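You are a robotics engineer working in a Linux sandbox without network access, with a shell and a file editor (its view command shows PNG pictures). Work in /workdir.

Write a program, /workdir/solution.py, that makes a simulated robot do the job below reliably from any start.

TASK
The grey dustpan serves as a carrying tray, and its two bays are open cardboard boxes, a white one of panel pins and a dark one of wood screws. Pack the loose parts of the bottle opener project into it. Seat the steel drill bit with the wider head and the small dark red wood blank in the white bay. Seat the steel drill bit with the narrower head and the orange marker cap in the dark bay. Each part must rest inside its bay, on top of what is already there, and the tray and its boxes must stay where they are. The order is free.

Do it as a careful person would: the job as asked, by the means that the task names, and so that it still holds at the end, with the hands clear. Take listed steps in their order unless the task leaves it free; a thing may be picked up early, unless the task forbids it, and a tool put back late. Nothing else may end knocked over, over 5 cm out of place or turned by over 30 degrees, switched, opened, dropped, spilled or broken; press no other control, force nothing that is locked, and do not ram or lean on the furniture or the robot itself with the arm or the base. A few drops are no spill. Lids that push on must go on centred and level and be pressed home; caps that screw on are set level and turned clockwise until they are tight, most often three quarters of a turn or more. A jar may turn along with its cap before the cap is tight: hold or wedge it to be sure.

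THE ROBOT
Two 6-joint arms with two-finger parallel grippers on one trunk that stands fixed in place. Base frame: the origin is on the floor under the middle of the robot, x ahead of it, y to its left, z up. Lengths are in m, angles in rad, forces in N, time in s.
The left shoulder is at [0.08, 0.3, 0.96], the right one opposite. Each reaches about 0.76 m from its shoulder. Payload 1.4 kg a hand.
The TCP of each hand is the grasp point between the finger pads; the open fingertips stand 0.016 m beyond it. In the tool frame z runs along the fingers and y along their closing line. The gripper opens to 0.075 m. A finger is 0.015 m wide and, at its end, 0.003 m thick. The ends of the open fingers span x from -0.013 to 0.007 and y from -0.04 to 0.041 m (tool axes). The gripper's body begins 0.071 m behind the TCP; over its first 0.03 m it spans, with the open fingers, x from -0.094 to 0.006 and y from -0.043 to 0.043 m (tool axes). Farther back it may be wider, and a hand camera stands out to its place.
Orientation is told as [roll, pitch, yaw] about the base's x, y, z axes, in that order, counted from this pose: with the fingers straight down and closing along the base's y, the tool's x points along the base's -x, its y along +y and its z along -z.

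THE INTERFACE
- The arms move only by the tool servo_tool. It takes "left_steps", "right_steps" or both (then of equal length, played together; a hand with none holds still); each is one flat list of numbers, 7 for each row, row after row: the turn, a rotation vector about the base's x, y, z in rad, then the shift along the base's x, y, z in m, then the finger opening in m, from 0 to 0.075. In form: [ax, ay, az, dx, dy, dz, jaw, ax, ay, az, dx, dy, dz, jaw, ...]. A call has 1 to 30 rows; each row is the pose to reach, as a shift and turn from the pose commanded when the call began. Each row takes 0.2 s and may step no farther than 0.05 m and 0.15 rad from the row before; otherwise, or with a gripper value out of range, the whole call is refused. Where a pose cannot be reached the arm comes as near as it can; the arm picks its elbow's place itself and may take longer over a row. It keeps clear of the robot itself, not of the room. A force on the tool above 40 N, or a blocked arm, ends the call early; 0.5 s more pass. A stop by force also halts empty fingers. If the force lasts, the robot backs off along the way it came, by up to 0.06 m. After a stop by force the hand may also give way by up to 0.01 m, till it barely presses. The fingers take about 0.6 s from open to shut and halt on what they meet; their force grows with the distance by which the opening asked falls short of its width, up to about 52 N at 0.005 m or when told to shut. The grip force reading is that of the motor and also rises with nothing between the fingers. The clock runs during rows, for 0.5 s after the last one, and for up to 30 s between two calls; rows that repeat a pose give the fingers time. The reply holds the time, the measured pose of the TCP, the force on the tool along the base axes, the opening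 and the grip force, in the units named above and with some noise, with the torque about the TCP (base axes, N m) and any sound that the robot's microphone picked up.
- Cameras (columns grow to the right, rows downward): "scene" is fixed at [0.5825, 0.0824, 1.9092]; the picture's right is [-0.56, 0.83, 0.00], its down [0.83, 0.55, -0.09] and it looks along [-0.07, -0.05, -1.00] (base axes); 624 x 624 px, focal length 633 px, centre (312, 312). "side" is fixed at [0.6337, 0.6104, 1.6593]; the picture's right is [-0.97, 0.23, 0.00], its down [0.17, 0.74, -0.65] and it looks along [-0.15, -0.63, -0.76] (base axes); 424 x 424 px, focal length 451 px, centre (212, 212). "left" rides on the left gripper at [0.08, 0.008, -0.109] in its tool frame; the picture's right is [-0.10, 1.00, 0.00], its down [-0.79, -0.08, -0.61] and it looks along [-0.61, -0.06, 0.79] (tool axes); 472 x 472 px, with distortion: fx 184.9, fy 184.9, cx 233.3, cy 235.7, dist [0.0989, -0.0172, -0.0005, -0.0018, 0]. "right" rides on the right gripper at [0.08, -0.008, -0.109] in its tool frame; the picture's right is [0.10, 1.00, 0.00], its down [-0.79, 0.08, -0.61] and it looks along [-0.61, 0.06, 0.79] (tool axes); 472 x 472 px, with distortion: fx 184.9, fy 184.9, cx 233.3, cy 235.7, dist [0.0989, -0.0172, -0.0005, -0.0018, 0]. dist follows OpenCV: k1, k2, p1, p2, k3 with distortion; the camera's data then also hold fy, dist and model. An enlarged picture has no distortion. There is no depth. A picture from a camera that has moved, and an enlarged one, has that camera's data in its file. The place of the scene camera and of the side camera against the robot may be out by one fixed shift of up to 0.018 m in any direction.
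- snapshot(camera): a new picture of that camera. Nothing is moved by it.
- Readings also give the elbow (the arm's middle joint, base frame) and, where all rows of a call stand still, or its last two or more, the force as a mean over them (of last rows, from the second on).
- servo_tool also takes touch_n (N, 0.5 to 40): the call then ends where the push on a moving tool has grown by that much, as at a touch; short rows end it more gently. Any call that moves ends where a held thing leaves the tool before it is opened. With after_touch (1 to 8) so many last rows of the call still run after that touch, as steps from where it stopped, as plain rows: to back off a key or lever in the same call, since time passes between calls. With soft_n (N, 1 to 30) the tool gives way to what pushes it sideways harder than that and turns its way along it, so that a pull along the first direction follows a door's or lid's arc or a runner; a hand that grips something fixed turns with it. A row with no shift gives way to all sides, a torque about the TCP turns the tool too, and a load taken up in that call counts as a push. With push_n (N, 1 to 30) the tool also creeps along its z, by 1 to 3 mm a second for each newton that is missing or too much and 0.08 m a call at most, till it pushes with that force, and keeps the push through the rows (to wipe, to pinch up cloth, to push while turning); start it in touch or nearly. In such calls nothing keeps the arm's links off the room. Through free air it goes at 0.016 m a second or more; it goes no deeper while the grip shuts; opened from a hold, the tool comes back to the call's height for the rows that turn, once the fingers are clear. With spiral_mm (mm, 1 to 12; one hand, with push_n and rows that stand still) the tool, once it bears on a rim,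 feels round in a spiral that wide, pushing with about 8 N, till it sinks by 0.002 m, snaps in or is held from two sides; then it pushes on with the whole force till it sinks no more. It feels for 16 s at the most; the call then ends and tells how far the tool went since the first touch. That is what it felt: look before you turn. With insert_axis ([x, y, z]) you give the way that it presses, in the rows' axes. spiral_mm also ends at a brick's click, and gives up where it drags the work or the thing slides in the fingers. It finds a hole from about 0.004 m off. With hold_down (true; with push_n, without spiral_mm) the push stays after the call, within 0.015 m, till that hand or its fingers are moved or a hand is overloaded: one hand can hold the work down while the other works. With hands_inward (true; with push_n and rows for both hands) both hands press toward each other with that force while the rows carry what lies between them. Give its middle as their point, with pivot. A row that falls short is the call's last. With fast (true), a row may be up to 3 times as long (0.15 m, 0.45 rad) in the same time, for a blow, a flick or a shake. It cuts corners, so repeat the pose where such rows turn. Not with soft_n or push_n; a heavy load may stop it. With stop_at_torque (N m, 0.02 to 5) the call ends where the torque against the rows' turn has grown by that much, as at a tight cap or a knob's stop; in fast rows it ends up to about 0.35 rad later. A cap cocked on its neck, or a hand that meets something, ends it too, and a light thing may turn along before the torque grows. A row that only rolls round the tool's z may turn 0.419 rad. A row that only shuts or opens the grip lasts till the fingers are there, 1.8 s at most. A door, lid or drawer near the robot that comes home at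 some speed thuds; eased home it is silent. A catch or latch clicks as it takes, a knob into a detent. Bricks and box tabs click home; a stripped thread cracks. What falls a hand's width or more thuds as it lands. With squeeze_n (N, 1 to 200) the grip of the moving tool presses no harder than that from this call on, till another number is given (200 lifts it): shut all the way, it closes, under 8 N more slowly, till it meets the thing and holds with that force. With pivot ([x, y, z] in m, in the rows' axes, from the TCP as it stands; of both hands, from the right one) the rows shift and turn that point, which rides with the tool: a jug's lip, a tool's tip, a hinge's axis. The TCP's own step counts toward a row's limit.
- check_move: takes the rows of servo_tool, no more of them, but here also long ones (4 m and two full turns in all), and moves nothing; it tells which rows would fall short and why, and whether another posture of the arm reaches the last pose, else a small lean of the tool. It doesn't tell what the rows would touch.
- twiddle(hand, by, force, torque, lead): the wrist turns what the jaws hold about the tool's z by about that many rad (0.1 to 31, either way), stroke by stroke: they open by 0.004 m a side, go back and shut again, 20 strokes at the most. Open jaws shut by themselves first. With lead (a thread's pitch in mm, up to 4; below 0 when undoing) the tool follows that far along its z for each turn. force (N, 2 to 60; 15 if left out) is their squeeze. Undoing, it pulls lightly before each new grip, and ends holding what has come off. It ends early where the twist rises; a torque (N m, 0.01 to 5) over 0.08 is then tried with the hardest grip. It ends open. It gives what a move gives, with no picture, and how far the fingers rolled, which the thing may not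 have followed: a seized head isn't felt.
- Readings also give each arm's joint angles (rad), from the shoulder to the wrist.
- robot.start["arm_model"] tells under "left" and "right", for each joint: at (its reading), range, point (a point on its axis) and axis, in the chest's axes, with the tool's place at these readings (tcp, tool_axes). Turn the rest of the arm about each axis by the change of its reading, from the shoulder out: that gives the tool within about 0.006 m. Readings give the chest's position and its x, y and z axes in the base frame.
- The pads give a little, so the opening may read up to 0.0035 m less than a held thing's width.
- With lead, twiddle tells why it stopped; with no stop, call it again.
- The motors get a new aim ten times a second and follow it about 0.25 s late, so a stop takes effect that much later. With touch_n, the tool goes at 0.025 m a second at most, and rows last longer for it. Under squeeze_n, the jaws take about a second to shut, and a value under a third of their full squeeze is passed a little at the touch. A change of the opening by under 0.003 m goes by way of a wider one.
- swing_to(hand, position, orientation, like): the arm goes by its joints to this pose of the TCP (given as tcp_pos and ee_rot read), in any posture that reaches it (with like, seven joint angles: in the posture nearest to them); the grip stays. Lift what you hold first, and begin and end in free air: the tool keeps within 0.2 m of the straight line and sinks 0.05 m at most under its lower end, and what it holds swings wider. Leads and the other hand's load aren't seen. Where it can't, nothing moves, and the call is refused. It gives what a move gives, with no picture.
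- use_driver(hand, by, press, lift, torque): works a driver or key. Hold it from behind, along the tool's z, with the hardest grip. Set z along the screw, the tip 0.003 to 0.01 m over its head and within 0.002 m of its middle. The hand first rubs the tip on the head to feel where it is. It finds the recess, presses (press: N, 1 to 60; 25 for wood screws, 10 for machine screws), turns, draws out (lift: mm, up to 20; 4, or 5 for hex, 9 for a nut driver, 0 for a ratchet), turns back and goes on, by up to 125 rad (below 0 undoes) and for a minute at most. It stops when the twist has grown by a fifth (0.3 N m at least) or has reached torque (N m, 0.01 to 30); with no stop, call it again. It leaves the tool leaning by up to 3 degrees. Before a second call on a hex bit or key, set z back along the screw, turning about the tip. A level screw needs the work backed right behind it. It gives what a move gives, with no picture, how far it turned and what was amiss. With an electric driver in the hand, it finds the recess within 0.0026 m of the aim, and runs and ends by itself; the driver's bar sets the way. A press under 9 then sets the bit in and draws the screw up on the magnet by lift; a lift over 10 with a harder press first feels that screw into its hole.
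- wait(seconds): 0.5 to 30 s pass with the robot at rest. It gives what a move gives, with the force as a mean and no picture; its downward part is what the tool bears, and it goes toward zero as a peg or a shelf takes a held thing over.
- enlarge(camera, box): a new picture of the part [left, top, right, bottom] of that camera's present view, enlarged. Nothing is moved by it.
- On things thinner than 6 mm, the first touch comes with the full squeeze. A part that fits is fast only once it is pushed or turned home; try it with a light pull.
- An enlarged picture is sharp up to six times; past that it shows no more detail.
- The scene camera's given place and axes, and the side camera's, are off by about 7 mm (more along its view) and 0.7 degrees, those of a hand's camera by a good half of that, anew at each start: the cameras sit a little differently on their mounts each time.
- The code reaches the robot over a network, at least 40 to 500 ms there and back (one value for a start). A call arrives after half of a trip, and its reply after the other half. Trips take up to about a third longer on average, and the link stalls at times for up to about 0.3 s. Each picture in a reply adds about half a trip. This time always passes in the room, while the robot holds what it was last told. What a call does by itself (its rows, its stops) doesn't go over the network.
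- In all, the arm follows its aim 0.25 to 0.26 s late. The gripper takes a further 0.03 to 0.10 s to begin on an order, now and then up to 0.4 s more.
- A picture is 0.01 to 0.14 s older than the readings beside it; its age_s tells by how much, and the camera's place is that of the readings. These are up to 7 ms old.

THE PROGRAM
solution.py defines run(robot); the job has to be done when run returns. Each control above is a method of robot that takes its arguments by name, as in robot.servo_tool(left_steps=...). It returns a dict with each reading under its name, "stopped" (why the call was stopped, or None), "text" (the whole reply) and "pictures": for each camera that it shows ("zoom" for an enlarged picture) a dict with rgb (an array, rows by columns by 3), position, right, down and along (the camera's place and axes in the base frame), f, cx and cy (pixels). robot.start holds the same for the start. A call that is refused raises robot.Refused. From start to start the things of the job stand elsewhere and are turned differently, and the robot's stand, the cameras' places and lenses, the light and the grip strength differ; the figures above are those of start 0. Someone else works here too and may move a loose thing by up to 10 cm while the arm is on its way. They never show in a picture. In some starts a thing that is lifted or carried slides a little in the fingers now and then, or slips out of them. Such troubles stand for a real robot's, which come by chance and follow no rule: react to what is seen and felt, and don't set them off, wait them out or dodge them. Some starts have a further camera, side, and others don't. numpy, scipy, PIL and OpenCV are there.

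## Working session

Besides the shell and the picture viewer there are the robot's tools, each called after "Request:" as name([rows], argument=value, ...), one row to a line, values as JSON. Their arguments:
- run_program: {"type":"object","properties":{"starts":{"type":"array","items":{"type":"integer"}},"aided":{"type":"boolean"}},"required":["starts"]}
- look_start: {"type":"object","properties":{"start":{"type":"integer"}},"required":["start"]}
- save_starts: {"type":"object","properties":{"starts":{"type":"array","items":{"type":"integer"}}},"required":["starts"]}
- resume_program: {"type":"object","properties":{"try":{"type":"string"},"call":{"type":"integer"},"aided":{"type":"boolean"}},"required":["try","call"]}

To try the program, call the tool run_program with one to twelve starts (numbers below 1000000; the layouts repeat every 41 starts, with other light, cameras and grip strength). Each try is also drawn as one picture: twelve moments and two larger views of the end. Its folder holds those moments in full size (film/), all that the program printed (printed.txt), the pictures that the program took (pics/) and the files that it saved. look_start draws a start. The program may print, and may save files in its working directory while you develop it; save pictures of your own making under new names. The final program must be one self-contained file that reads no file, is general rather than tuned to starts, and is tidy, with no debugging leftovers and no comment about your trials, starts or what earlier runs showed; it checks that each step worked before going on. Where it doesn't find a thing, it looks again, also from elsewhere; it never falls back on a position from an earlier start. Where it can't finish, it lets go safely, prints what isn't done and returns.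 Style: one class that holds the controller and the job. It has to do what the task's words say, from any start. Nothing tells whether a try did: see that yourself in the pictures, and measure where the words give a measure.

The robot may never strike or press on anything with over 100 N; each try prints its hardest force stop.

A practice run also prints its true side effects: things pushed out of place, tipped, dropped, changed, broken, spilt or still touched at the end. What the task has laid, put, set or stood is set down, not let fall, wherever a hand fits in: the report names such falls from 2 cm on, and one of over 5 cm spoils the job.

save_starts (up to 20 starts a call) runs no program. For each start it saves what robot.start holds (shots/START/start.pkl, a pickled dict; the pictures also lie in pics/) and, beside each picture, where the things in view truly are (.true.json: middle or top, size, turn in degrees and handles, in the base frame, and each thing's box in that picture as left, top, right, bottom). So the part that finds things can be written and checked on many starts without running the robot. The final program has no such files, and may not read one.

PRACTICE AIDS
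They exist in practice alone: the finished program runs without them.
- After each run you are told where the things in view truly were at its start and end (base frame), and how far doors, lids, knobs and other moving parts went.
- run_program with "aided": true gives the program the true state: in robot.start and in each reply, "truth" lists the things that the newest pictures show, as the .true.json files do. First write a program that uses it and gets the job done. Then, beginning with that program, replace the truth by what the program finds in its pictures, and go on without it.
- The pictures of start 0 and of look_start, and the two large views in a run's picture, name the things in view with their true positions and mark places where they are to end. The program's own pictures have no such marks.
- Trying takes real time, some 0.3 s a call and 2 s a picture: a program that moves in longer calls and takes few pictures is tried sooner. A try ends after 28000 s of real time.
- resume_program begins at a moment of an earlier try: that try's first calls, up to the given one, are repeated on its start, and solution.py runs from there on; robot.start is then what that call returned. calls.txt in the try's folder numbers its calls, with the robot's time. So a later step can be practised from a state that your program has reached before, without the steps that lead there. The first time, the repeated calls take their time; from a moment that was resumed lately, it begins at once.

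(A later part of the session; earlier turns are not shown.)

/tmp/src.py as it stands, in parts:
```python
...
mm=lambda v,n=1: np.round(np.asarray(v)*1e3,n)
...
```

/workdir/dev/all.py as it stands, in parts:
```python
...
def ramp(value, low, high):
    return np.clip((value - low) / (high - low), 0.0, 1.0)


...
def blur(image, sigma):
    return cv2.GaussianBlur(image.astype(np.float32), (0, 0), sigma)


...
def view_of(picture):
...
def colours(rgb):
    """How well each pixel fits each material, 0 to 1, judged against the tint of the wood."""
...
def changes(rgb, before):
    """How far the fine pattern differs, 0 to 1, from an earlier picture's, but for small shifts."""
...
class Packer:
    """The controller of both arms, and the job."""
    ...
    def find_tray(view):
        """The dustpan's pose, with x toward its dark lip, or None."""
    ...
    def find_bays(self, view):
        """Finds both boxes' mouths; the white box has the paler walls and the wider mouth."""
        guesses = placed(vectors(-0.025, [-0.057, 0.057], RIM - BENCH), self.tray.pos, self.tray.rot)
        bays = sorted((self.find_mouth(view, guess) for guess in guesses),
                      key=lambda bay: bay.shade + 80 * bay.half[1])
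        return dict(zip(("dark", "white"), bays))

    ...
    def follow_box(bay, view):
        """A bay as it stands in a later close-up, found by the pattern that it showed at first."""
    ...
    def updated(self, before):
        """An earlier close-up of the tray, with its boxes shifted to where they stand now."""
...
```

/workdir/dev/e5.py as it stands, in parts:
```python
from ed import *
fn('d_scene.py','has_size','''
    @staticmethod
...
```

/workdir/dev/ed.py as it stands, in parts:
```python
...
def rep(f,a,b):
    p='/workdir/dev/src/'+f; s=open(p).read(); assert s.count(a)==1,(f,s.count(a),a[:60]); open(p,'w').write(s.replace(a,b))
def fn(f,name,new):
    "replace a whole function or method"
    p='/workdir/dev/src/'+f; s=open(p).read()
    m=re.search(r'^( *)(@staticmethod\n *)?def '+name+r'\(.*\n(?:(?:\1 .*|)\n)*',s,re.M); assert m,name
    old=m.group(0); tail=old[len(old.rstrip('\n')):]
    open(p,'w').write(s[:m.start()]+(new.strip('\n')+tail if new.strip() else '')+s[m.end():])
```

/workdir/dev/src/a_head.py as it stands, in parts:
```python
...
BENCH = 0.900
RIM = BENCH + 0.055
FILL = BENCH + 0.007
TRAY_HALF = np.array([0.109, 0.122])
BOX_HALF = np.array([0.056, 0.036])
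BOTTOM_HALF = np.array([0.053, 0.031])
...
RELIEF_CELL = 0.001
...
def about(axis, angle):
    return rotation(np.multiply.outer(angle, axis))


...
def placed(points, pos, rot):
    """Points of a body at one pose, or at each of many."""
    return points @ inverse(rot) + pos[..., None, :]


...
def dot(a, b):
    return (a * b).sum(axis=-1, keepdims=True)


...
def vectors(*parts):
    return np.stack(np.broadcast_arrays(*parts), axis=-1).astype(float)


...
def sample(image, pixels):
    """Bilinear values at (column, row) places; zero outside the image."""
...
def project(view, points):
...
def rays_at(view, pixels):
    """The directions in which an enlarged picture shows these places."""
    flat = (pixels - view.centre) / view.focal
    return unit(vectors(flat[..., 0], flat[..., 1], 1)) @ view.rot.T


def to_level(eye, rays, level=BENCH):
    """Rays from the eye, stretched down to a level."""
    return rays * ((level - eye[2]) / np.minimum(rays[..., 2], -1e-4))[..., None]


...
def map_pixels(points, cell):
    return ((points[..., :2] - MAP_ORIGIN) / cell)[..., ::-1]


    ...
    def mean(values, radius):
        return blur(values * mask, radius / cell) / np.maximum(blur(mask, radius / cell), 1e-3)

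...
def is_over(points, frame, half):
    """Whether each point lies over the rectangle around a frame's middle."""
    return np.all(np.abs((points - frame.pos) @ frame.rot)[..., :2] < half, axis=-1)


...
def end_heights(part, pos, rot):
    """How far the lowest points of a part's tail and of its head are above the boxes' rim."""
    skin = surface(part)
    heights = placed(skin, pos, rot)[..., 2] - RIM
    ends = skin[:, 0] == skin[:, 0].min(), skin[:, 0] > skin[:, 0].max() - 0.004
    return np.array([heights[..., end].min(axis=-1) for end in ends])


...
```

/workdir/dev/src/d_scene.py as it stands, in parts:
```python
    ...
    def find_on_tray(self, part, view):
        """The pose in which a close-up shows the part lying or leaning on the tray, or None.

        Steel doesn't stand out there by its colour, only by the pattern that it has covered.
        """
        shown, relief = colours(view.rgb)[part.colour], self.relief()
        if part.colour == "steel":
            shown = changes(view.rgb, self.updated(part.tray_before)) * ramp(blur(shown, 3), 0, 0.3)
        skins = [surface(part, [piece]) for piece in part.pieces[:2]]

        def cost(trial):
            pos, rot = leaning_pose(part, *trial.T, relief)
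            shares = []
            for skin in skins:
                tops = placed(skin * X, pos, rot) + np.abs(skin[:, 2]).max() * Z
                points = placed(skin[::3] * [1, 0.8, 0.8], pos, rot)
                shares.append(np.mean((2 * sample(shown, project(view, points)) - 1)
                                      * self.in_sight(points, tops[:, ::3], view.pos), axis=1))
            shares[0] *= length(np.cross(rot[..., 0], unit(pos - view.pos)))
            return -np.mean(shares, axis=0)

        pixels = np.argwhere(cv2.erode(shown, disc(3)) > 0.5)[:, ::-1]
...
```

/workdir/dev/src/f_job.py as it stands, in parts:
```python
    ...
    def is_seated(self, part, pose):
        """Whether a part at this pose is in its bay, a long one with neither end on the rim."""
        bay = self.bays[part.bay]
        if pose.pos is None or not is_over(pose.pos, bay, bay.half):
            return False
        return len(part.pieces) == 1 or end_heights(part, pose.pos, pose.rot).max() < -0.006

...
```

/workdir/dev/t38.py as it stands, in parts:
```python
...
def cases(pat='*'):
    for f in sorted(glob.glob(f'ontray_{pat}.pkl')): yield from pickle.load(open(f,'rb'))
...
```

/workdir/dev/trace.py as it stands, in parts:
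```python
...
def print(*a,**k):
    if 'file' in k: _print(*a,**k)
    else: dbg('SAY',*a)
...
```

```bash
cd /workdir && sed -n 272,372p dev/src/a_head.py; cat dev/t39.py; cat dev/collect6.py; cat dev/faults.py; cat dev/fa.py
```

```text
def edge_field(rgb):
    """Each pixel's edge direction, doubled so that it doesn't matter which side is darker."""
    down, right = np.gradient(np.log(blur(rgb, 0.9) + 12), axis=(0, 1))
    doubled = ((right + 1j * down) ** 2).sum(axis=-1)
    return vectors(doubled.real, doubled.imag) / (np.abs(doubled)[..., None] + 0.006)


def resting_pose(part, x, y, yaw, floor=BENCH):
    """The pose in which a part lies on a level floor."""
    tail, _, thin = part.pieces[0]
    neck, _, thick = max(part.pieces, key=lambda piece: piece[2])
    pitch = (thick - thin) / max(neck - tail, 1e-3)
    return vectors(x, y, floor + thin - tail * pitch), about(Z, yaw) @ about(Y, -pitch)


def settled(part, pose):
    """The pose in which a part lies on the boxes' fill, straight below this one."""
    return resting_pose(part, *pose.pos[:2], heading_of(pose.rot), FILL)


def leaning_pose(part, x, y, yaw, relief):
    """The pose in which a part lies lowest on a height map."""
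    along, thick = np.vstack([vectors(np.linspace(start, end, int((end - start) / 0.005) + 2), half)
                              for start, end, half in part.pieces]).T
    pos = vectors(x, y, BENCH)
    rot = about(Z, yaw)[..., None, :, :] @ about(Y, np.radians(np.arange(-48, 49, 3)))
    axis = pos[..., None, None, :] + along[:, None] * rot[..., None, :, 0]
    rise = (BENCH + sample(relief, map_pixels(axis, RELIEF_CELL)) + thick - axis[..., 2]).max(-1)
    lowest = np.eye(rise.shape[-1])[(rise + part.balance * rot[..., 2, 0]).argmin(axis=-1)]
    return pos + dot(lowest, rise) * Z, (lowest[..., None, None] * rot).sum(axis=-3)


def tray_corners(pos, rot):
    (a, b), high = TRAY_HALF, RIM - BENCH
    return placed(vectors([a, -a, -a, -0.06], [[-b], [b]], [0, 0, high, high]).reshape(-1, 3), pos, rot)


def grip_of(part, tool):
    """The part's pose in the tool's frame."""
    return (part.pos - tool.pos) @ tool.rot, tool.rot.T @ part.rot


def carried(part, tool):
    """The pose of a held part when the tool has this one."""
    return Record(pos=tool.pos + tool.rot @ part.grip[0], rot=tool.rot @ part.grip[1])


def is_over(points, frame, half):
    """Whether each point lies over the rectangle around a frame's middle."""
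    return np.all(np.abs((points - frame.pos) @ frame.rot)[..., :2] < half, axis=-1)


def require(condition, setback):
    if not condition:
        raise RuntimeError(setback)


def surface(part, pieces=None):
    """Points on a part's surface, in its own frame."""
    rings = []
    for start, end, half in pieces or part.pieces:
        angle = np.linspace(0, 2 * np.pi, 16 if half > 0.008 else 8, endpoint=False)
        ring = vectors(0, np.cos(angle), np.sin(angle))
        ring *= half / (np.abs(ring).max(axis=1, keepdims=True) if part.square else 1)
        rings += [ring + X * s for s in np.linspace(start, end, int((end - start) / 0.007) + 2)]
    return np.vstack(rings)


def end_heights(part, pos, rot):
    """How far the lowest points of a part's tail and of its head are above the boxes' rim."""
    skin = surface(part)
    heights = placed(skin, pos, rot)[..., 2] - RIM
    ends = skin[:, 0] == skin[:, 0].min(), skin[:, 0] > skin[:, 0].max() - 0.004
    return np.array([heights[..., end].min(axis=-1) for end in ends])


def box_outline(part, pos, rot, eye):
    _, end, half = part.pieces[0]
    faces = np.array([np.roll(np.diag([1, a, b]), axis, axis=1)
                      for axis in range(3) for a in (-1, 1) for b in (-1, 1)]).repeat(7, axis=0)
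    steps = np.tile(np.linspace(-0.75, 0.75, 7), 12)[:, None]
    points = placed((steps * faces[:, 0] + faces[:, 1] + faces[:, 2]) * [end, half, half], pos, rot)
    along, first, second = (faces[:, index] @ inverse(rot) for index in range(3))
    normals = unit(np.cross(along, points - eye))
    return (points, normals * np.sign(dot(normals, first + second)),
            (dot(first, points - eye) * dot(second, points - eye))[..., 0] < 0)


def round_outline(part, pos, rot, eye):
    pos, axis = pos[:, None], rot[:, None, :, 0]
    side = unit(np.cross(axis, pos - eye))
    arc = np.linspace(-1.1, 1.1, 14)[:, None]
    points, normals = [], []
    for index, (start, end, half) in enumerate(part.pieces[:2]):
        along = np.linspace(start + 0.002, end - 0.002, 6 if index else 16)[:, None]
        for sign, face in ((-1, start), (1, end)):
            points.append(pos + along * axis + sign * half * side)
            normals.append(sign * side + 0 * along)
            if index == 0 and sign > 0 and len(part.pieces) > 1:
import load
from t38 import *
ims=[]; rest=[]; got={}
_s=load.search
def s2(*a): got['r']=_s(*a); got['L']=sys._getframe(1).f_locals.get('shown'); return got['r']
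load.search=s2
for c in cases(*sys.argv[1:2]):
    v,b=view_of(c['after']),view_of(c['before']); P=Packer.__new__(Packer); P.tray=P.find_tray(view_of(c['whole'])); P.bays={}; P.bays=b.bays=P.find_bays(b); P.bays={n:P.follow_box(q,v) for n,q in P.bays.items()}
    part=Record(name=c['name'],tray_before=b,**PARTS[c['name']]); bay=P.bays[part.bay]; got.clear(); t=time.time(); P.find_on_tray(part,v); t=time.time()-t
    if not got: rest.append('-'); continue
    r=Record(score=-got['r'][1],shown=got['L']); r.pos,r.rot=leaning_pose(part,*got['r'][0],P.relief())
    s=P.is_seated(part,r); out=c['rel'][2]>.935 or np.any(np.abs(c['rel'][:2])>[.035,.05])
    if out or r.score>.42:
        print(c['tag'],c['name'][:4],'OUT' if out else 'in','%.2f'%r.score,s,mm(r.pos-bay.pos*[1,1,0]-c['rel'],0),90+deg(np.arcsin(r.rot[2,0]),0),c['tilt'],mm(end_heights(part,r.pos,r.rot),0))
        im=v.rgb[...,::-1]*1.4; uv=np.round(project(v,placed(surface(part),r.pos,r.rot))).astype(int).clip(0,623); im[uv[:,1],uv[:,0]]=(0,255,0)
        uv=project(v,placed(grid(np.arange(-130,130)*.0006,np.arange(-80,80)*.0006,0),bay.pos,bay.rot))
        ims.append(np.vstack([sample(x,uv) for x in (im,r.shown[...,None]*np.ones(3)*255)]))
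    else: rest.append('%s%.2f'%('s' if s else 'P',r.score))
print(' '.join(rest),'%.1fs'%t); cv2.imwrite('t.png',np.clip(np.hstack(ims[-11:]),0,255).astype('u1'))
# before/after tray close-ups for each bit that came to lie on the tray
import pickle,glob,sys,numpy as np
NAMES={'wide drill bit':('35 mm Forstner bit','box of panel pins'),'narrow drill bit':('20 mm Forstner bit','box of wood screws')}
for f in sorted(glob.glob(f'../runs/{sys.argv[1]}_*/rec.pkl')):
    D=pickle.load(open(f,'rb')); C=D['calls']; T={}; S=[]; out=[]
    for i,c in enumerate(C):
        T.update({t['name']:t for t in c[2].get('truth') or []})
        if c[0]=='enlarge' and C[i-1][0]=='snapshot' and C[i-1][1]['camera']=='scene' and (not S or c[1]['box']==S[0][3]): S.append((C[i-1][2]['pictures']['scene'],c[2]['pictures']['zoom'],dict(T),c[1]['box']))
    for name,(n,b) in NAMES.items():
        last=None; before=S[0][1]
        for s in S:
            rel=np.array(s[2][n]['centre'])-np.array(s[2][b]['centre'])*[1,1,0]; on=np.all(np.abs(np.array(s[2][n]['centre'])-s[2]['dustpan']['centre']-[.06,0,0])[:2]<[.11,.125])
            if not on: before=s[1]; last=None
            elif last is None: out.append(dict(name=name,whole=S[0][0],before=before,after=s[1],rel=rel,tilt=s[2][n]['tilt'],tag=f[8:-8].replace('_start','/'))); last=rel
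    pickle.dump(out,open(f'ontray_{f[8:-8]}.pkl','wb'))

class Faulty(Traced):
    todo=None
    def fault(s,part,*kinds):
        if s.todo is None:
            import os; s.rng=np.random.default_rng(int(abs(s.robot.start['pictures']['scene']['position'][0])*1e6)); s.todo={k:list(v) for k,v in FAULTS.items()}
        q=s.todo.get(part.name[:4])
        if q and q[0] in kinds: dbg(s.n(),'FAULT',q[0]); return q.pop(0)
    def squeeze(s,h,n): s.read(h,s.robot.servo_tool(**{h.name+'_steps':[0]*7*3,'squeeze_n':n}))
    def drop(s,h): s.set_jaw(h,h.width+.012); s.set_jaw(h,0)
    def carry(s,h,target,aside=0.0):
        part=h.load; f=s.fault(part,*(('weak1','drop1','early') if aside else ('weak2','drop2','mid')))
        if f in('weak1','weak2'):
            s.squeeze(h,WEAK)
            try: return Traced.carry(s,h,target,aside)
            finally: dbg(s.n(),'WEAK',mm(h.width),s.tr(part),I(mm(h.pos))); s.squeeze(h,200); dbg('THEN',I(mm(h.pos)))
        if f in('drop1','drop2'): s.drop(h); raise RuntimeError('injected')
        if f in('mid','early'):
            old=s.travel; s.travel=lambda h,g: old(h,h.aim+s.rng.uniform(.4,.95)*(g-h.aim)); Traced.carry(s,h,target,aside); del s.travel
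            s.drop(h); raise RuntimeError('injected')
        return Traced.carry(s,h,target,aside)
    def steer(s,h,pos,**k):
        if 'up' in k:
            part=h.load; f=s.fault(part,'drop3','prop','block','weak3')
            if f=='drop3': s.drop(h); raise RuntimeError('injected')
            if f=='weak3':
                s.squeeze(h,WEAK); r=Traced.steer(s,h,pos,**k); s.squeeze(h,200); return r
            if f:
                ax=carried(part,s.estimate(h,h.joints)).rot[:,0]*[1,1,0]; r=Traced.steer(s,h,pos+unit(ax)*(.02 if len(part.pieces)>1 else .04),**k)
                return r*(f=='block')
        return Traced.steer(s,h,pos,**k)
    def pack(s,part):
        if s.fault(part,'blind'): part.pos=None
        if s.fault(part,'move'):
            g=s.plan(part); h=g.hand; old=part.pos,part.rot; s.pick(part,g)
            for _ in range(500):
                a=s.rng.uniform(0,7); d=s.rng.uniform(.04,.1)*np.array([np.cos(a),np.sin(a),0]); R=about(Z,s.rng.uniform(-1.2,1.2))
                t=Record(pos=g.pos+d,rot=R@g.rot,up=Z); q=carried(part,t); pts=placed(surface(part),q.pos,q.rot)
                if s.pose_cost(h,t.pos[None],t.rot[None],g.opening,s.obstacles(part))[0]<8 and clearance(pts,s.obstacles(part)[1:]).min()>.008 and pts[:,0].min()>s.tray.pos[0]-.12: break
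            else: t=g
            part.grasp=t; s.withdraw(h); part.pos,part.rot=old
        return Traced.pack(s,part)
WEAK=1
FAULTS=dict(wide=['weak1','prop'],wood=['blind','mid'],narr=['move','prop'],mark=['blind','drop2','mid'])
```

```bash
cd /workdir && cat dev/t6.py; cat dev/t46.py; cat dev/t49.py; cat dev/load.py; cat dev/ed.py; cat dev/rec.py
```

```text
exec(open('dev/load.py').read())
sys.path.insert(0,'dev'); from lay import truth
I=lambda v:'['+' '.join('%d'%round(x) for x in np.ravel(v))+']'
def desc(p,h,part,g):
    r=g.release; bay=p.bays[part.bay]; gp,gr=grip_of(part,g); pos=r.pos+r.rot@gp; rot=r.rot@gr
    pts=placed(surface(part),pos,rot); pts=pts+over(RIM,pts[:,2:])*r.up; m=(bay.half-CARD-np.abs(((pts-bay.pos)@bay.rot)[:,:2])).min(0)
    room=clearance(placed(gripper_points(g.width+LET_GO),r.pos,r.rot),p.obstacles(part)).min()
    rest=placed(part.balance*X[None],*resting_pose(part,0,0,0,FILL))[0,2]
    J=lambda t:I(joints_for(h,t.pos,t.rot)[[2,3,5]]*100)
    return f"{part.name[:4]} {h.name[0]}{mm(g.width):.0f} gc {g.cost-r.cost:.0f} t{deg(np.arccos(-g.rot[2,2])):.0f} grip {I(mm(gp)[::2])} {J(g)} | rc {r.cost:.0f} {I(mm(r.place[:3]))} {I(deg(r.place[3:6]))} s{r.place[6]:.2f} {J(r)} marg {I(mm(m))} room {mm(room):.0f} drop {mm(pos[2]+part.balance*rot[2,0]-rest):.0f}",pos,rot
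def setup(s):
    T=truth(s); p=Packer(Record(start=pickle.load(open(f'shots/{s}/start.pkl','rb')))); w=np.array(T['box of panel pins']['centre'])*[1,1,0]
    p.tray=Record(pos=w+[.025,-.051,BENCH],rot=np.eye(3))
    p.bays=dict(white=Record(pos=w+[0,0,RIM],rot=about(Z,np.pi/2),half=np.array([.0497,.032])),dark=Record(pos=w+[0,-.113,RIM],rot=about(Z,np.pi/2),half=np.array([.0462,.029])))
    p.clutter=[block(Record(pos=w+[.012,.4,BENCH],rot=np.eye(3)),[-.045,-.045,0],[.045,.045,.042])]
    for part,n,y in zip(p.parts,['35 mm Forstner bit','red hardwood blank','20 mm Forstner bit','orange marker cap'],(149,T['red hardwood blank']['yaw'],166,90)):
        part.pos,part.rot=resting_pose(part,*T[n]['centre'][:2],np.radians(y))
    return p,w
if __name__=='__main__':
  for s in map(int,sys.argv[1:]):
    p,w=setup(s); print('start',s,w[:2])
    for part in p.parts:
        t=time.time(); g=p.plan(part); c=g.cost-g.release.cost; g.release=p.plan_release(g.hand,part,grip_of(part,g),g.width,g.release); g.cost=c+g.release.cost
        d,pos,rot=desc(p,g.hand,part,g); print('  ',d,'%.0fs'%(time.time()-t))
        part.pos,part.rot=resting_pose(part,*pos[:2],np.arctan2(rot[1,0],rot[0,0]),FILL)
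import sys; sys.path.insert(0,'dev')
from t6 import *
seen=set()
for s in range(20):
    p,w=setup(s)
    if tuple(w) in seen: continue
    seen.add(tuple(w))
    if len(seen)%2!=int(sys.argv[1]): continue
    part=p.parts[int(sys.argv[2])]; g=p.plan(part); c=g.cost-g.release.cost; g.release=p.plan_release(g.hand,part,grip_of(part,g),g.width,g.release); g.cost=c+g.release.cost
    gp,gr=grip_of(part,g); print(w[:2],desc(p,g.hand,part,g)[0],'sl',I(deg(np.arcsin(gr[2,0]))),'at',I(mm(((PINCH-gp)@gr)[0])))
import sys; sys.path.insert(0,'dev')
from t6 import *
for s in map(int,sys.argv[1:]):
  for dx,d in ((0,-100),(0,-70),(0,-45),(0,45),(0,70),(0,100),(-.05,0),(-.05,-60),(-.05,60)):
    p,w=setup(s); part=p.parts[0]; p.parts[1].pos=None; part.pos,part.rot=resting_pose(part,part.pos[0]+dx,part.pos[1],heading_of(part.rot)+np.radians(d))
    t=time.time(); g=p.plan(part); c=g.cost-g.release.cost; g.release=p.plan_release(g.hand,part,grip_of(part,g),g.width,g.release); g.cost=c+g.release.cost
    gp,gr=grip_of(part,g); import re; print(w[:2],dx,d,re.sub(r'\[[^]]*\] (\||marg)',r'\1',desc(p,g.hand,part,g)[0][5:]),'sl',I(deg(np.arcsin(gr[2,0]))),'lean',I(deg(np.arcsin(g.rot[2,1]))),'%.1fs'%(time.time()-t))
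import glob,pickle,sys,time
exec(compile(''.join(open(f).read() for f in sorted(glob.glob('/workdir/dev/src/*.py'))),'/workdir/dev/all.py','exec'))
open('/workdir/dev/all.py','w').write(''.join(open(f).read() for f in sorted(glob.glob('/workdir/dev/src/*.py'))))
np.set_printoptions(suppress=True,linewidth=200)
mm=lambda v,n=1: np.round(np.asarray(v)*1e3,n)
deg=lambda v,n=1: np.round(np.degrees(v),n)
import re
def rep(f,a,b):
    p='/workdir/dev/src/'+f; s=open(p).read(); assert s.count(a)==1,(f,s.count(a),a[:60]); open(p,'w').write(s.replace(a,b))
def fn(f,name,new):
    "replace a whole function or method"
    p='/workdir/dev/src/'+f; s=open(p).read()
    m=re.search(r'^( *)(@staticmethod\n *)?def '+name+r'\(.*\n(?:(?:\1 .*|)\n)*',s,re.M); assert m,name
    old=m.group(0); tail=old[len(old.rstrip('\n')):]
    open(p,'w').write(s[:m.start()]+(new.strip('\n')+tail if new.strip() else '')+s[m.end():])


import pickle as _pk, time as _time, traceback as _tb
np.set_printoptions(suppress=True,linewidth=200)
mm=lambda v,n=1: np.round(np.asarray(v)*1e3,n)
deg=lambda v,n=1: np.round(np.degrees(v),n)
_F=open('dbg.txt','w')
def dbg(*a): print(*a,file=_F,flush=True)
class Rec:
    def __init__(s,robot): s._r=robot; s.start=robot.start; s.Refused=robot.Refused; s.calls=[]; s.truth={t['name']:t for t in robot.start.get('truth') or []}; s.last=robot.start
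    def __getattr__(s,name):
        def f(**kw):
            r=getattr(s._r,name)(**kw); s.calls.append((name,kw,{k:v for k,v in r.items() if k!='text'}))
            for t in r.get('truth') or []: s.truth[t['name']]=t
            if name=='servo_tool':
                s.last=r
                if r['stopped'] or any('reach' in k or 'sound' in k or 'hear' in k for k in r): dbg('   !!',len(s.calls),r['stopped'],{k:v for k,v in r.items() if 'reach' in k or 'sound' in k or 'hear' in k})
            return r
        return f
    def save(s): _pk.dump(dict(start=s.start,calls=s.calls),open('rec.pkl','wb'))
```

```bash
cd /workdir && (python dev/t46.py 0 0 > /tmp/a.txt & python dev/t46.py 1 0 > /tmp/b.txt; wait; cat /tmp/a.txt /tmp/b.txt)
```

```text
[ 0.62 -0.05] wide l10 gc 3 t28 grip [-2 10] [48 100 -24] | rc 14 [0 0 -4] [-6 -9 -32] s0.01 [52 63 -132] marg [3 9] room 4 drop 30 sl [-36] at [1]
[0.52 0.1 ] wide l10 gc 1 t6 grip [-12 6] [93 121 -43] | rc 5 [7 -6 -15] [164 -28 8] s-0.23 [57 135 162] marg [8 9] room 5 drop 26 sl [-16] at [9]
[0.62 0.05] wide l10 gc 3 t30 grip [-2 7] [82 83 -36] | rc 8 [-6 -6 -8] [16 -25 -42] s0.26 [48 83 -122] marg [7 8] room 4 drop 32 sl [-40] at [-1]
[ 0.57 -0.05] wide l10 gc 3 t30 grip [-2 7] [103 72 -15] | rc 10 [-5 -6 -5] [16 -23 -46] s0.31 [49 75 -109] marg [6 9] room 4 drop 35 sl [-40] at [-1]
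[0.67 0.05] wide l10 gc 4 t33 grip [1 10] [54 86 -46] | rc 11 [-4 -6 -3] [16 -21 -35] s0.30 [44 64 -133] marg [6 8] room 4 drop 36 sl [-40] at [-1]
[0.57 0.05] wide l10 gc 3 t30 grip [-2 7] [118 69 -34] | rc 5 [-7 -8 -17] [14 -28 -32] s0.22 [48 101 -111] marg [8 9] room 4 drop 25 sl [-40] at [-1]
[0.62 0.  ] wide l10 gc 3 t30 grip [-2 7] [75 85 -27] | rc 10 [-4 -6 -4] [16 -22 -48] s0.30 [49 69 -122] marg [6 9] room 4 drop 36 sl [-40] at [-1]
[ 0.67 -0.05] wide l10 gc 6 t39 grip [5 6] [49 75 -29] | rc 21 [0 -1 4] [-8 -4 -40] s0.06 [45 41 -140] marg [3 7] room 3 drop 37 sl [-48] at [-6]
```

```bash
cd /workdir && (python dev/t49.py 7 > /tmp/a.txt & python dev/t49.py 1 > /tmp/b.txt; wait; cat /tmp/a.txt /tmp/b.txt)
```

```text
[ 0.67 -0.05] 0 -100 l10 gc 2 t53 grip [9 2] | rc 13 [5 5 -3] [196 -25 38] s-0.33 marg [8 8] room 3 drop 37 sl [40] lean [-20] 2.3s
[ 0.67 -0.05] 0 -70 l10 gc 6 t39 grip [8 10] | rc 16 [6 2 -4] [185 -31 67] s-0.31 marg [9 12] room 2 drop 38 sl [16] lean [-30] 2.0s
[ 0.67 -0.05] 0 -45 l10 gc 3 t32 grip [-8 15] | rc 17 [0 8 3] [-9 -6 -21] s-0.02 marg [3 9] room 3 drop 37 sl [-24] lean [30] 1.1s
[ 0.67 -0.05] 0 45 l10 gc 5 t35 grip [1 12] | rc 19 [-1 6 3] [-15 -14 -74] s0.26 marg [4 8] room 2 drop 39 sl [-40] lean [-20] 0.8s
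[ 0.67 -0.05] 0 70 l10 gc 3 t32 grip [-8 15] | rc 17 [0 8 3] [-9 -6 -81] s-0.11 marg [3 10] room 4 drop 37 sl [-24] lean [-30] 1.0s
[ 0.67 -0.05] 0 100 l10 gc 4 t45 grip [11 7] | rc 12 [5 4 -4] [193 -28 2] s-0.31 marg [8 9] room 3 drop 38 sl [24] lean [30] 1.7s
[ 0.67 -0.05] -0.05 0 l10 gc 3 t28 grip [-2 10] | rc 20 [0 6 4] [-13 -11 -42] s0.06 marg [3 9] room 3 drop 39 sl [-36] lean [10] 1.0s
[ 0.67 -0.05] -0.05 -60 r10 gc 8 t48 grip [8 9] | rc 14 [0 -8 -6] [8 -6 -10] s-0.00 marg [3 9] room 4 drop 28 sl [28] lean [-30] 2.5s
[ 0.67 -0.05] -0.05 60 l10 gc 2 t24 grip [-8 13] | rc 18 [-1 6 3] [-16 -10 -72] s0.13 marg [3 8] room 3 drop 38 sl [-24] lean [-20] 1.3s
[ 0.62 -0.05] 0 -100 l10 gc 1 t43 grip [10 0] | rc 8 [6 6 -7] [197 -27 19] s-0.29 marg [8 8] room 4 drop 34 sl [32] lean [-10] 2.3s
[ 0.62 -0.05] 0 -70 l10 gc 2 t39 grip [8 8] | rc 8 [6 -9 -10] [170 -29 55] s-0.25 marg [8 9] room 4 drop 32 sl [20] lean [-25] 2.0s
[ 0.62 -0.05] 0 -45 l10 gc 2 t22 grip [-11 12] | rc 15 [0 2 -1] [-9 -6 -25] s0.00 marg [3 9] room 4 drop 33 sl [-20] lean [20] 1.1s
[ 0.62 -0.05] 0 45 l10 gc 2 t28 grip [-8 14] | rc 14 [0 0 -5] [-7 -6 -68] s0.04 marg [3 8] room 4 drop 29 sl [-24] lean [-25] 0.9s
[ 0.62 -0.05] 0 70 l10 gc 2 t22 grip [-11 12] | rc 15 [0 2 -3] [-9 -5 -63] s0.01 marg [3 8] room 4 drop 31 sl [-20] lean [-20] 1.4s
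[ 0.62 -0.05] 0 100 l10 gc 2 t42 grip [11 4] | rc 8 [6 4 -9] [194 -29 -8] s-0.28 marg [9 8] room 4 drop 32 sl [28] lean [20] 2.0s
[ 0.62 -0.05] -0.05 0 r10 gc 7 t36 grip [-2 14] | rc 8 [5 -6 -7] [164 -25 75] s-0.27 marg [7 9] room 4 drop 33 sl [-32] lean [30] 1.6s
[ 0.62 -0.05] -0.05 -60 l10 gc 4 t27 grip [2 10] | rc 8 [6 -8 -8] [166 -28 56] s-0.28 marg [8 8] room 4 drop 33 sl [8] lean [-20] 2.7s
[ 0.62 -0.05] -0.05 60 l10 gc 1 t14 grip [-11 10] | rc 15 [0 3 -1] [-10 -4 -53] s-0.01 marg [3 10] room 4 drop 32 sl [-20] lean [-10] 1.5s
```

```bash
cd /workdir/dev && cat t38.py && time python t39.py
```

```text
from load import *
def cases(pat='*'):
    for f in sorted(glob.glob(f'ontray_{pat}.pkl')): yield from pickle.load(open(f,'rb'))
def changes2(view,before):
    now, then = (brightness(blur(each.rgb, 0.8)) for each in (view, before))
    now, then = (x-blur(x,2.5) for x in (now,then))
    least, matched = np.full(now.shape, np.inf,'f'), then
    for shift in np.ndindex(13, 13):
        shifted = np.roll(then, np.subtract(shift, 6), (0, 1))
        misfit = cv2.blur(np.minimum(np.abs(now - shifted), 0.1), (41, 41))
        matched=np.where(misfit<least,shifted,matched); least=np.minimum(least,misfit)
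    return blur((now-matched)**2,2)/(blur(now**2+matched**2,2)+.03**2)
if __name__=='__main__':
  ims=[]
  for c in cases():
    if c['rel'][2]>.93 or c['tag'] in('017/53','016/43'):
        v,b=view_of(c['after']),view_of(c['before']); P=Packer.__new__(Packer); P.tray=P.find_tray(view_of(c['whole'])); bay=P.find_bays(b)[PARTS[c['name']]['bay']]
        uv=project(v,placed(grid(np.arange(-150,150)*.00055,np.arange(-90,90)*.00055,0),bay.pos,bay.rot))
        ims.append(np.vstack([sample(x,uv) for x in (v.rgb[...,::-1]*1.4,changes(v,b)[...,None]*np.ones(3)*255,changes2(v,b)[...,None]*np.ones(3)*255)]))
  cv2.imwrite('t.png',np.hstack(ims))
015/10 wide OUT 0.76 True [ -0.   2. -10.] 78.0 63 [-17. -48.]
015/19 narr in 0.42 True [-22.  -3.   0.] 93.0 94 [-47. -47.]
015/5 wide in 0.47 True [0. 3. 1.] 99.0 99 [-47. -45.]
015/6 narr in 0.42 False [ -3. -14.  34.] 42.0 94 [ 25. -44.]
016/43 wide in 0.43 True [-1.  3.  1.] 99.0 99 [-47. -45.]
016/53 wide in 0.44 True [-4.  3.  2.] 102.0 99 [-48. -42.]
016/53 narr in 0.54 True [-1. -4.  6.] 102.0 94 [-48. -34.]
016/57 wide in 0.42 True [-2.  2.  1.] 99.0 99 [-47. -45.]
017/53 wide in 0.44 True [-5.  6.  1.] 99.0 99 [-47. -45.]
018/42 wide OUT 0.67 False [-3.  4.  6.] 60.0 132 [  9. -46.]
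018/42 narr OUT 0.66 False [-2.  5.  2.] 132.0 133 [-46.   9.]
018/46 wide OUT 0.68 False [-3.  3.  4.] 138.0 134 [-46.  11.]
018/46 narr OUT 1.00 False [ 64. -28. -27.] 99.0 133 [-53. -44.]
018/50 wide OUT 0.70 False [-1.  3.  4.] 138.0 134 [-46.  11.]
018/50 narr OUT 0.68 False [-1.  1.  2.] 132.0 133 [-46.   9.]
021/130 wide OUT 0.94 True [-2.  4. -7.] 75.0 63 [-13. -47.]
021/130 narr in 0.45 True [-23.  -2.   0.] 93.0 94 [-47. -47.]
021/89 wide OUT 0.85 True [-2.  0. -8.] 75.0 63 [-13. -47.]
021/89 narr in 0.44 True [-5.  0.  4.] 99.0 94 [-48. -39.]
021/94 wide OUT 0.97 False [-0.  2. -2.] 66.0 60 [  1. -46.]
021/94 narr in 0.47 True [ 3. -4.  2.] 96.0 94 [-48. -44.]
021/99 wide in 0.58 True [-4.  3.  2.] 102.0 99 [-48. -42.]
s0.36 s0.32 s0.42 s0.35 s0.23 s0.40 s0.33 s0.35 s0.34 P0.21 P0.35 s0.36 s0.33 s0.29 s0.38 s0.38 s0.01 s0.14 s0.32 s0.03 s0.41 s0.21 P0.39 s0.33 P0.34 s0.28 P0.14 s0.32 s0.39 P0.24 1.1s
real	2m28.905s
user	2m32.625s
sys	0m9.894s
```

```bash
cd /workdir/dev && cat > t50.py <<'E'
from t38 import *
for c in cases('018_start46'):
    if c['name'][0]!='n': continue
    v,b=view_of(c['after']),view_of(c['before']); P=Packer.__new__(Packer); P.tray=P.find_tray(view_of(c['whole'])); P.bays={}; P.bays=b.bays=P.find_bays(b); P.bays={n:P.follow_box(q,v) for n,q in P.bays.items()}
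    for n in P.bays: print(n,mm(P.bays[n].pos-b.bays[n].pos))
    u=P.updated(b); sh=changes(v.rgb,u)*ramp(blur(colours(v.rgb)['steel'],3),0,.3)
    cv2.imwrite('t.png',np.clip(np.hstack([b.rgb[...,::-1]*1.3,v.rgb[...,::-1]*1.3,sh[...,None]*np.ones(3)*255]),0,255).astype('u1'))
E
python t50.py
```

```text
dark [-26.5   0.1   0. ]
white [-0.5 -0.   0. ]
```

View /workdir/dev/t.png

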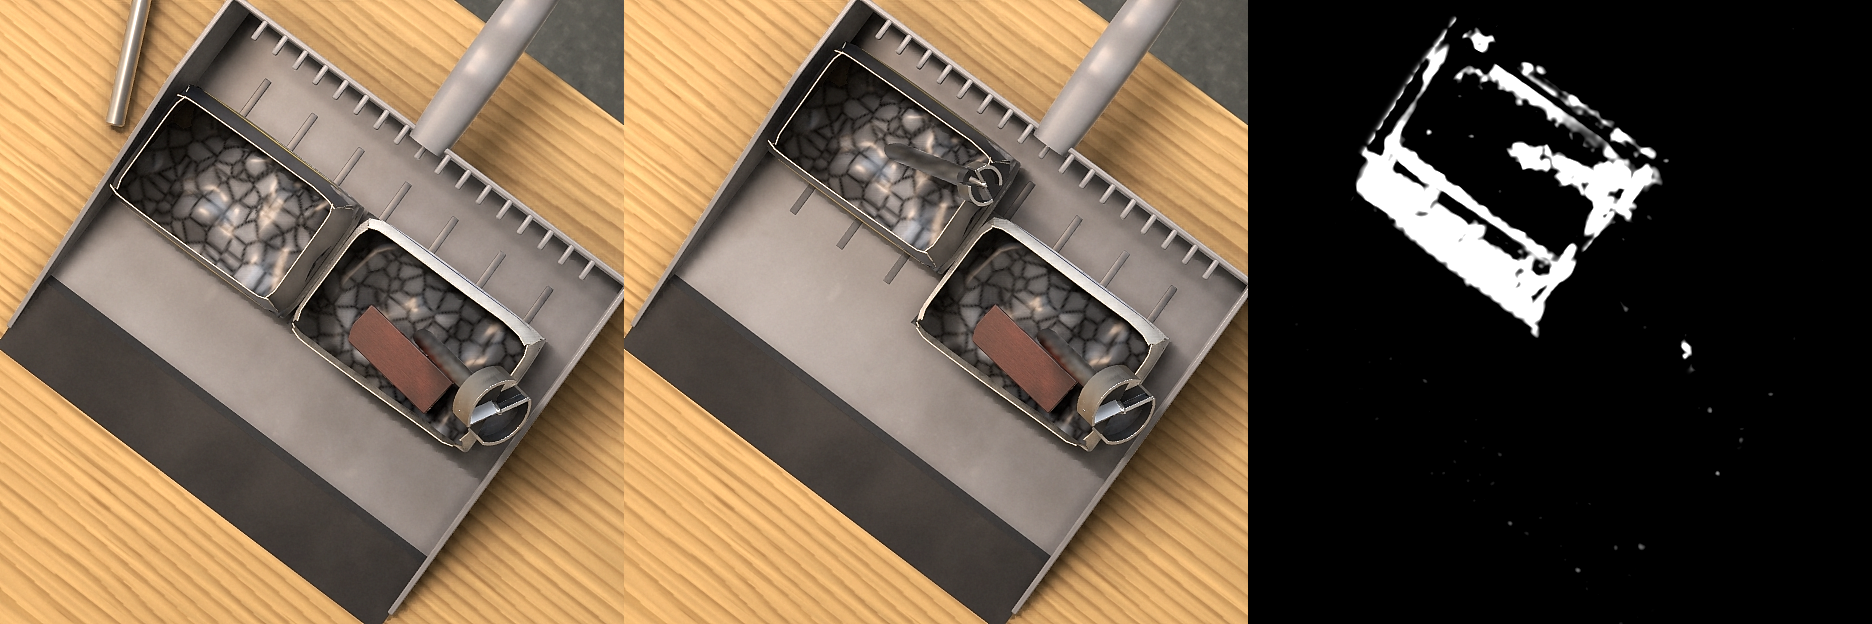

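```bash
cd /workdir/dev && cat > e6.py <<'E'
from ed import *
fn('d_scene.py','updated','''
    def updated(self, before, view):
        """An earlier close-up of the tray, with its boxes shifted to where a new one shows them."""
        pixels = vectors(*np.indices(before.hidden.shape)[::-1])
        points = before.pos + to_level(before.pos, rays_at(before, pixels), RIM)
        covered = np.any([is_over(points, old, BOX_HALF + 0.004) for old in before.bays.values()], 0)
        rgb = np.where(covered[..., None], view.rgb, before.rgb)
        for bay, old in ((self.bays[name], before.bays[name]) for name in self.bays):
            box = is_over(points, bay, BOX_HALF + 0.004)
            earlier = placed((points[box] - bay.pos) @ bay.rot, old.pos, old.rot)
            rgb[box] = sample(before.rgb, project(before, earlier))
        return rgb
''')
rep('d_scene.py','''            shown = changes(view.rgb, self.updated(part.tray_before)) * ramp(blur(shown, 3), 0, 0.3)
''','''            changed = changes(view.rgb, self.updated(part.tray_before, view))
            shown = changed * ramp(blur(shown, 3), 0, 0.3)
''')
rep('d_scene.py','''            return -np.mean(shares, axis=0)
''','''            highest = end_heights(part, pos, rot).max(axis=0)
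            unsteady = (highest > SEATED) & (highest < -0.002)
            return 0.1 * unsteady - np.mean(shares, axis=0)
''')
rep('f_job.py','.max() < -0.006','.max() < SEATED')
rep('a_head.py','FILL = BENCH + 0.007\n','FILL = BENCH + 0.007\nSEATED = -0.028\n')
E
python e6.py; (python t39.py '01[58]*' > /tmp/a.txt & python t39.py '021*' > /tmp/b.txt; wait; cat /tmp/a.txt /tmp/b.txt)
```

```text
015/10 wide OUT 0.74 True [ -2.   2. -19.] 105.0 63 [-48. -37.]
015/19 narr in 0.42 True [-22.  -3.   0.] 93.0 94 [-47. -47.]
015/5 wide in 0.47 True [0. 3. 1.] 99.0 99 [-47. -45.]
018/42 wide OUT 0.67 False [-3.  4.  6.] 60.0 132 [  9. -46.]
018/42 narr OUT 0.66 False [-2.  5.  2.] 132.0 133 [-46.   9.]
018/46 wide OUT 0.69 False [-4.  3.  4.] 138.0 134 [-46.  11.]
018/46 narr OUT 0.74 False [-3.  9.  3.] 135.0 133 [-47.  12.]
018/50 wide OUT 0.70 False [-1.  3.  4.] 138.0 134 [-46.  11.]
018/50 narr OUT 0.68 False [-1.  1.  2.] 132.0 133 [-46.   9.]
s0.36 s0.33 P0.36 s0.35 s0.22 s0.40 P0.40 s0.33 s0.35 0.8s
021/130 wide OUT 0.86 False [-2.  5. -0.] 66.0 63 [  1. -46.]
021/130 narr in 0.45 True [-23.  -2.   0.] 93.0 94 [-47. -47.]
021/89 wide OUT 0.75 False [-2.  0. -8.] 75.0 63 [-13. -47.]
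021/89 narr in 0.44 True [-5.  0.  4.] 99.0 94 [-48. -39.]
021/94 wide OUT 0.97 False [-0.  2. -2.] 66.0 60 [  1. -46.]
021/94 narr in 0.48 True [ 3. -4.  2.] 96.0 94 [-48. -44.]
021/99 wide in 0.58 True [-4.  3.  2.] 102.0 99 [-48. -42.]
s0.28 P0.14 s0.32 s0.39 P0.22 1.3s
```

```bash
cd /workdir/dev && cat > e6.py <<'E'
from ed import *
fn('a_head.py','leaning_pose','''
def leaning_pose(part, x, y, yaw, relief):
    """The pose in which a part lies lowest on a height map."""
    keel = np.vstack([vectors(np.linspace(start, end, int((end - start) / 0.005) + 2), 0, -half)
                      for start, end, half in part.pieces])
    pos = vectors(x, y, BENCH)
    rot = about(Z, yaw)[..., None, :, :] @ about(Y, np.radians(np.arange(-48, 49, 3)))
    points = placed(keel, pos[..., None, :], rot)
    rise = (BENCH + sample(relief, map_pixels(points, RELIEF_CELL)) - points[..., 2]).max(axis=-1)
    lowest = np.eye(rise.shape[-1])[(rise + part.balance * rot[..., 2, 0]).argmin(axis=-1)]
    return pos + dot(lowest, rise) * Z, (lowest[..., None, None] * rot).sum(axis=-3)
''')
E
python e6.py; (python t39.py '01[58]*' > /tmp/a.txt & python t39.py '021*' > /tmp/b.txt; wait; cat /tmp/a.txt /tmp/b.txt)
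```

```text
015/10 wide OUT 0.81 True [ -2.   1. -16.] 105.0 63 [-45. -34.]
015/19 narr in 0.51 False [-14. -16.  30.] 42.0 94 [ 21. -48.]
015/5 wide in 0.48 True [-0.  3.  1.] 99.0 99 [-47. -46.]
015/6 narr in 0.43 False [ -4. -14.  32.] 42.0 94 [ 23. -46.]
018/42 wide OUT 0.67 False [-1.  4.  6.] 54.0 132 [ 14. -48.]
018/42 narr OUT 0.66 False [-2.  4.  1.] 132.0 133 [-47.   8.]
018/46 wide OUT 0.60 False [-1.  8.  8.] 42.0 134 [ 26. -48.]
018/46 narr OUT 0.73 False [0. 1. 0.] 132.0 133 [-48.   7.]
018/50 wide OUT 0.68 False [-1.  8.  2.] 138.0 134 [-48.   9.]
018/50 narr OUT 0.68 False [-0.  1.  0.] 132.0 133 [-48.   7.]
s0.37 s0.36 P0.34 s0.35 P0.26 s0.41 s0.38 s0.35 1.1s
021/130 wide OUT 0.90 False [-2.  5. -2.] 66.0 63 [ -1. -48.]
021/130 narr in 0.44 False [-32. -36.  31.] 42.0 94 [ 22. -47.]
021/89 wide OUT 0.70 False [-7. 14. -1.] 63.0 63 [  3. -48.]
021/89 narr in 0.53 False [ -8. -15.  31.] 42.0 94 [ 21. -47.]
021/94 wide OUT 0.96 False [-1.  2. -2.] 63.0 60 [  3. -48.]
021/94 narr in 0.48 True [ 3. -3.  2.] 96.0 94 [-48. -44.]
021/99 wide in 0.57 True [-5.  2.  2.] 102.0 99 [-48. -42.]
s0.34 P0.20 s0.34 s0.39 P0.25 1.1s
```

```bash
cd /workdir/dev && python t39.py '0[12][15]_start[189][0349]*' > /tmp/a.txt; cat /tmp/a.txt
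```

```text
015/10 wide OUT 0.81 True [ -2.   1. -16.] 105.0 63 [-45. -34.]
015/19 narr in 0.51 False [-14. -16.  30.] 42.0 94 [ 21. -48.]
021/130 wide OUT 0.90 False [-2.  5. -2.] 66.0 63 [ -1. -48.]
021/130 narr in 0.44 False [-32. -36.  31.] 42.0 94 [ 22. -47.]
021/89 wide OUT 0.70 False [-7. 14. -1.] 63.0 63 [  3. -48.]
021/89 narr in 0.53 False [ -8. -15.  31.] 42.0 94 [ 21. -47.]
021/94 wide OUT 0.96 False [-1.  2. -2.] 63.0 60 [  3. -48.]
021/94 narr in 0.48 True [ 3. -3.  2.] 96.0 94 [-48. -44.]
021/99 wide in 0.57 True [-5.  2.  2.] 102.0 99 [-48. -42.]
s0.37 s0.35 P0.25 1.1s
```

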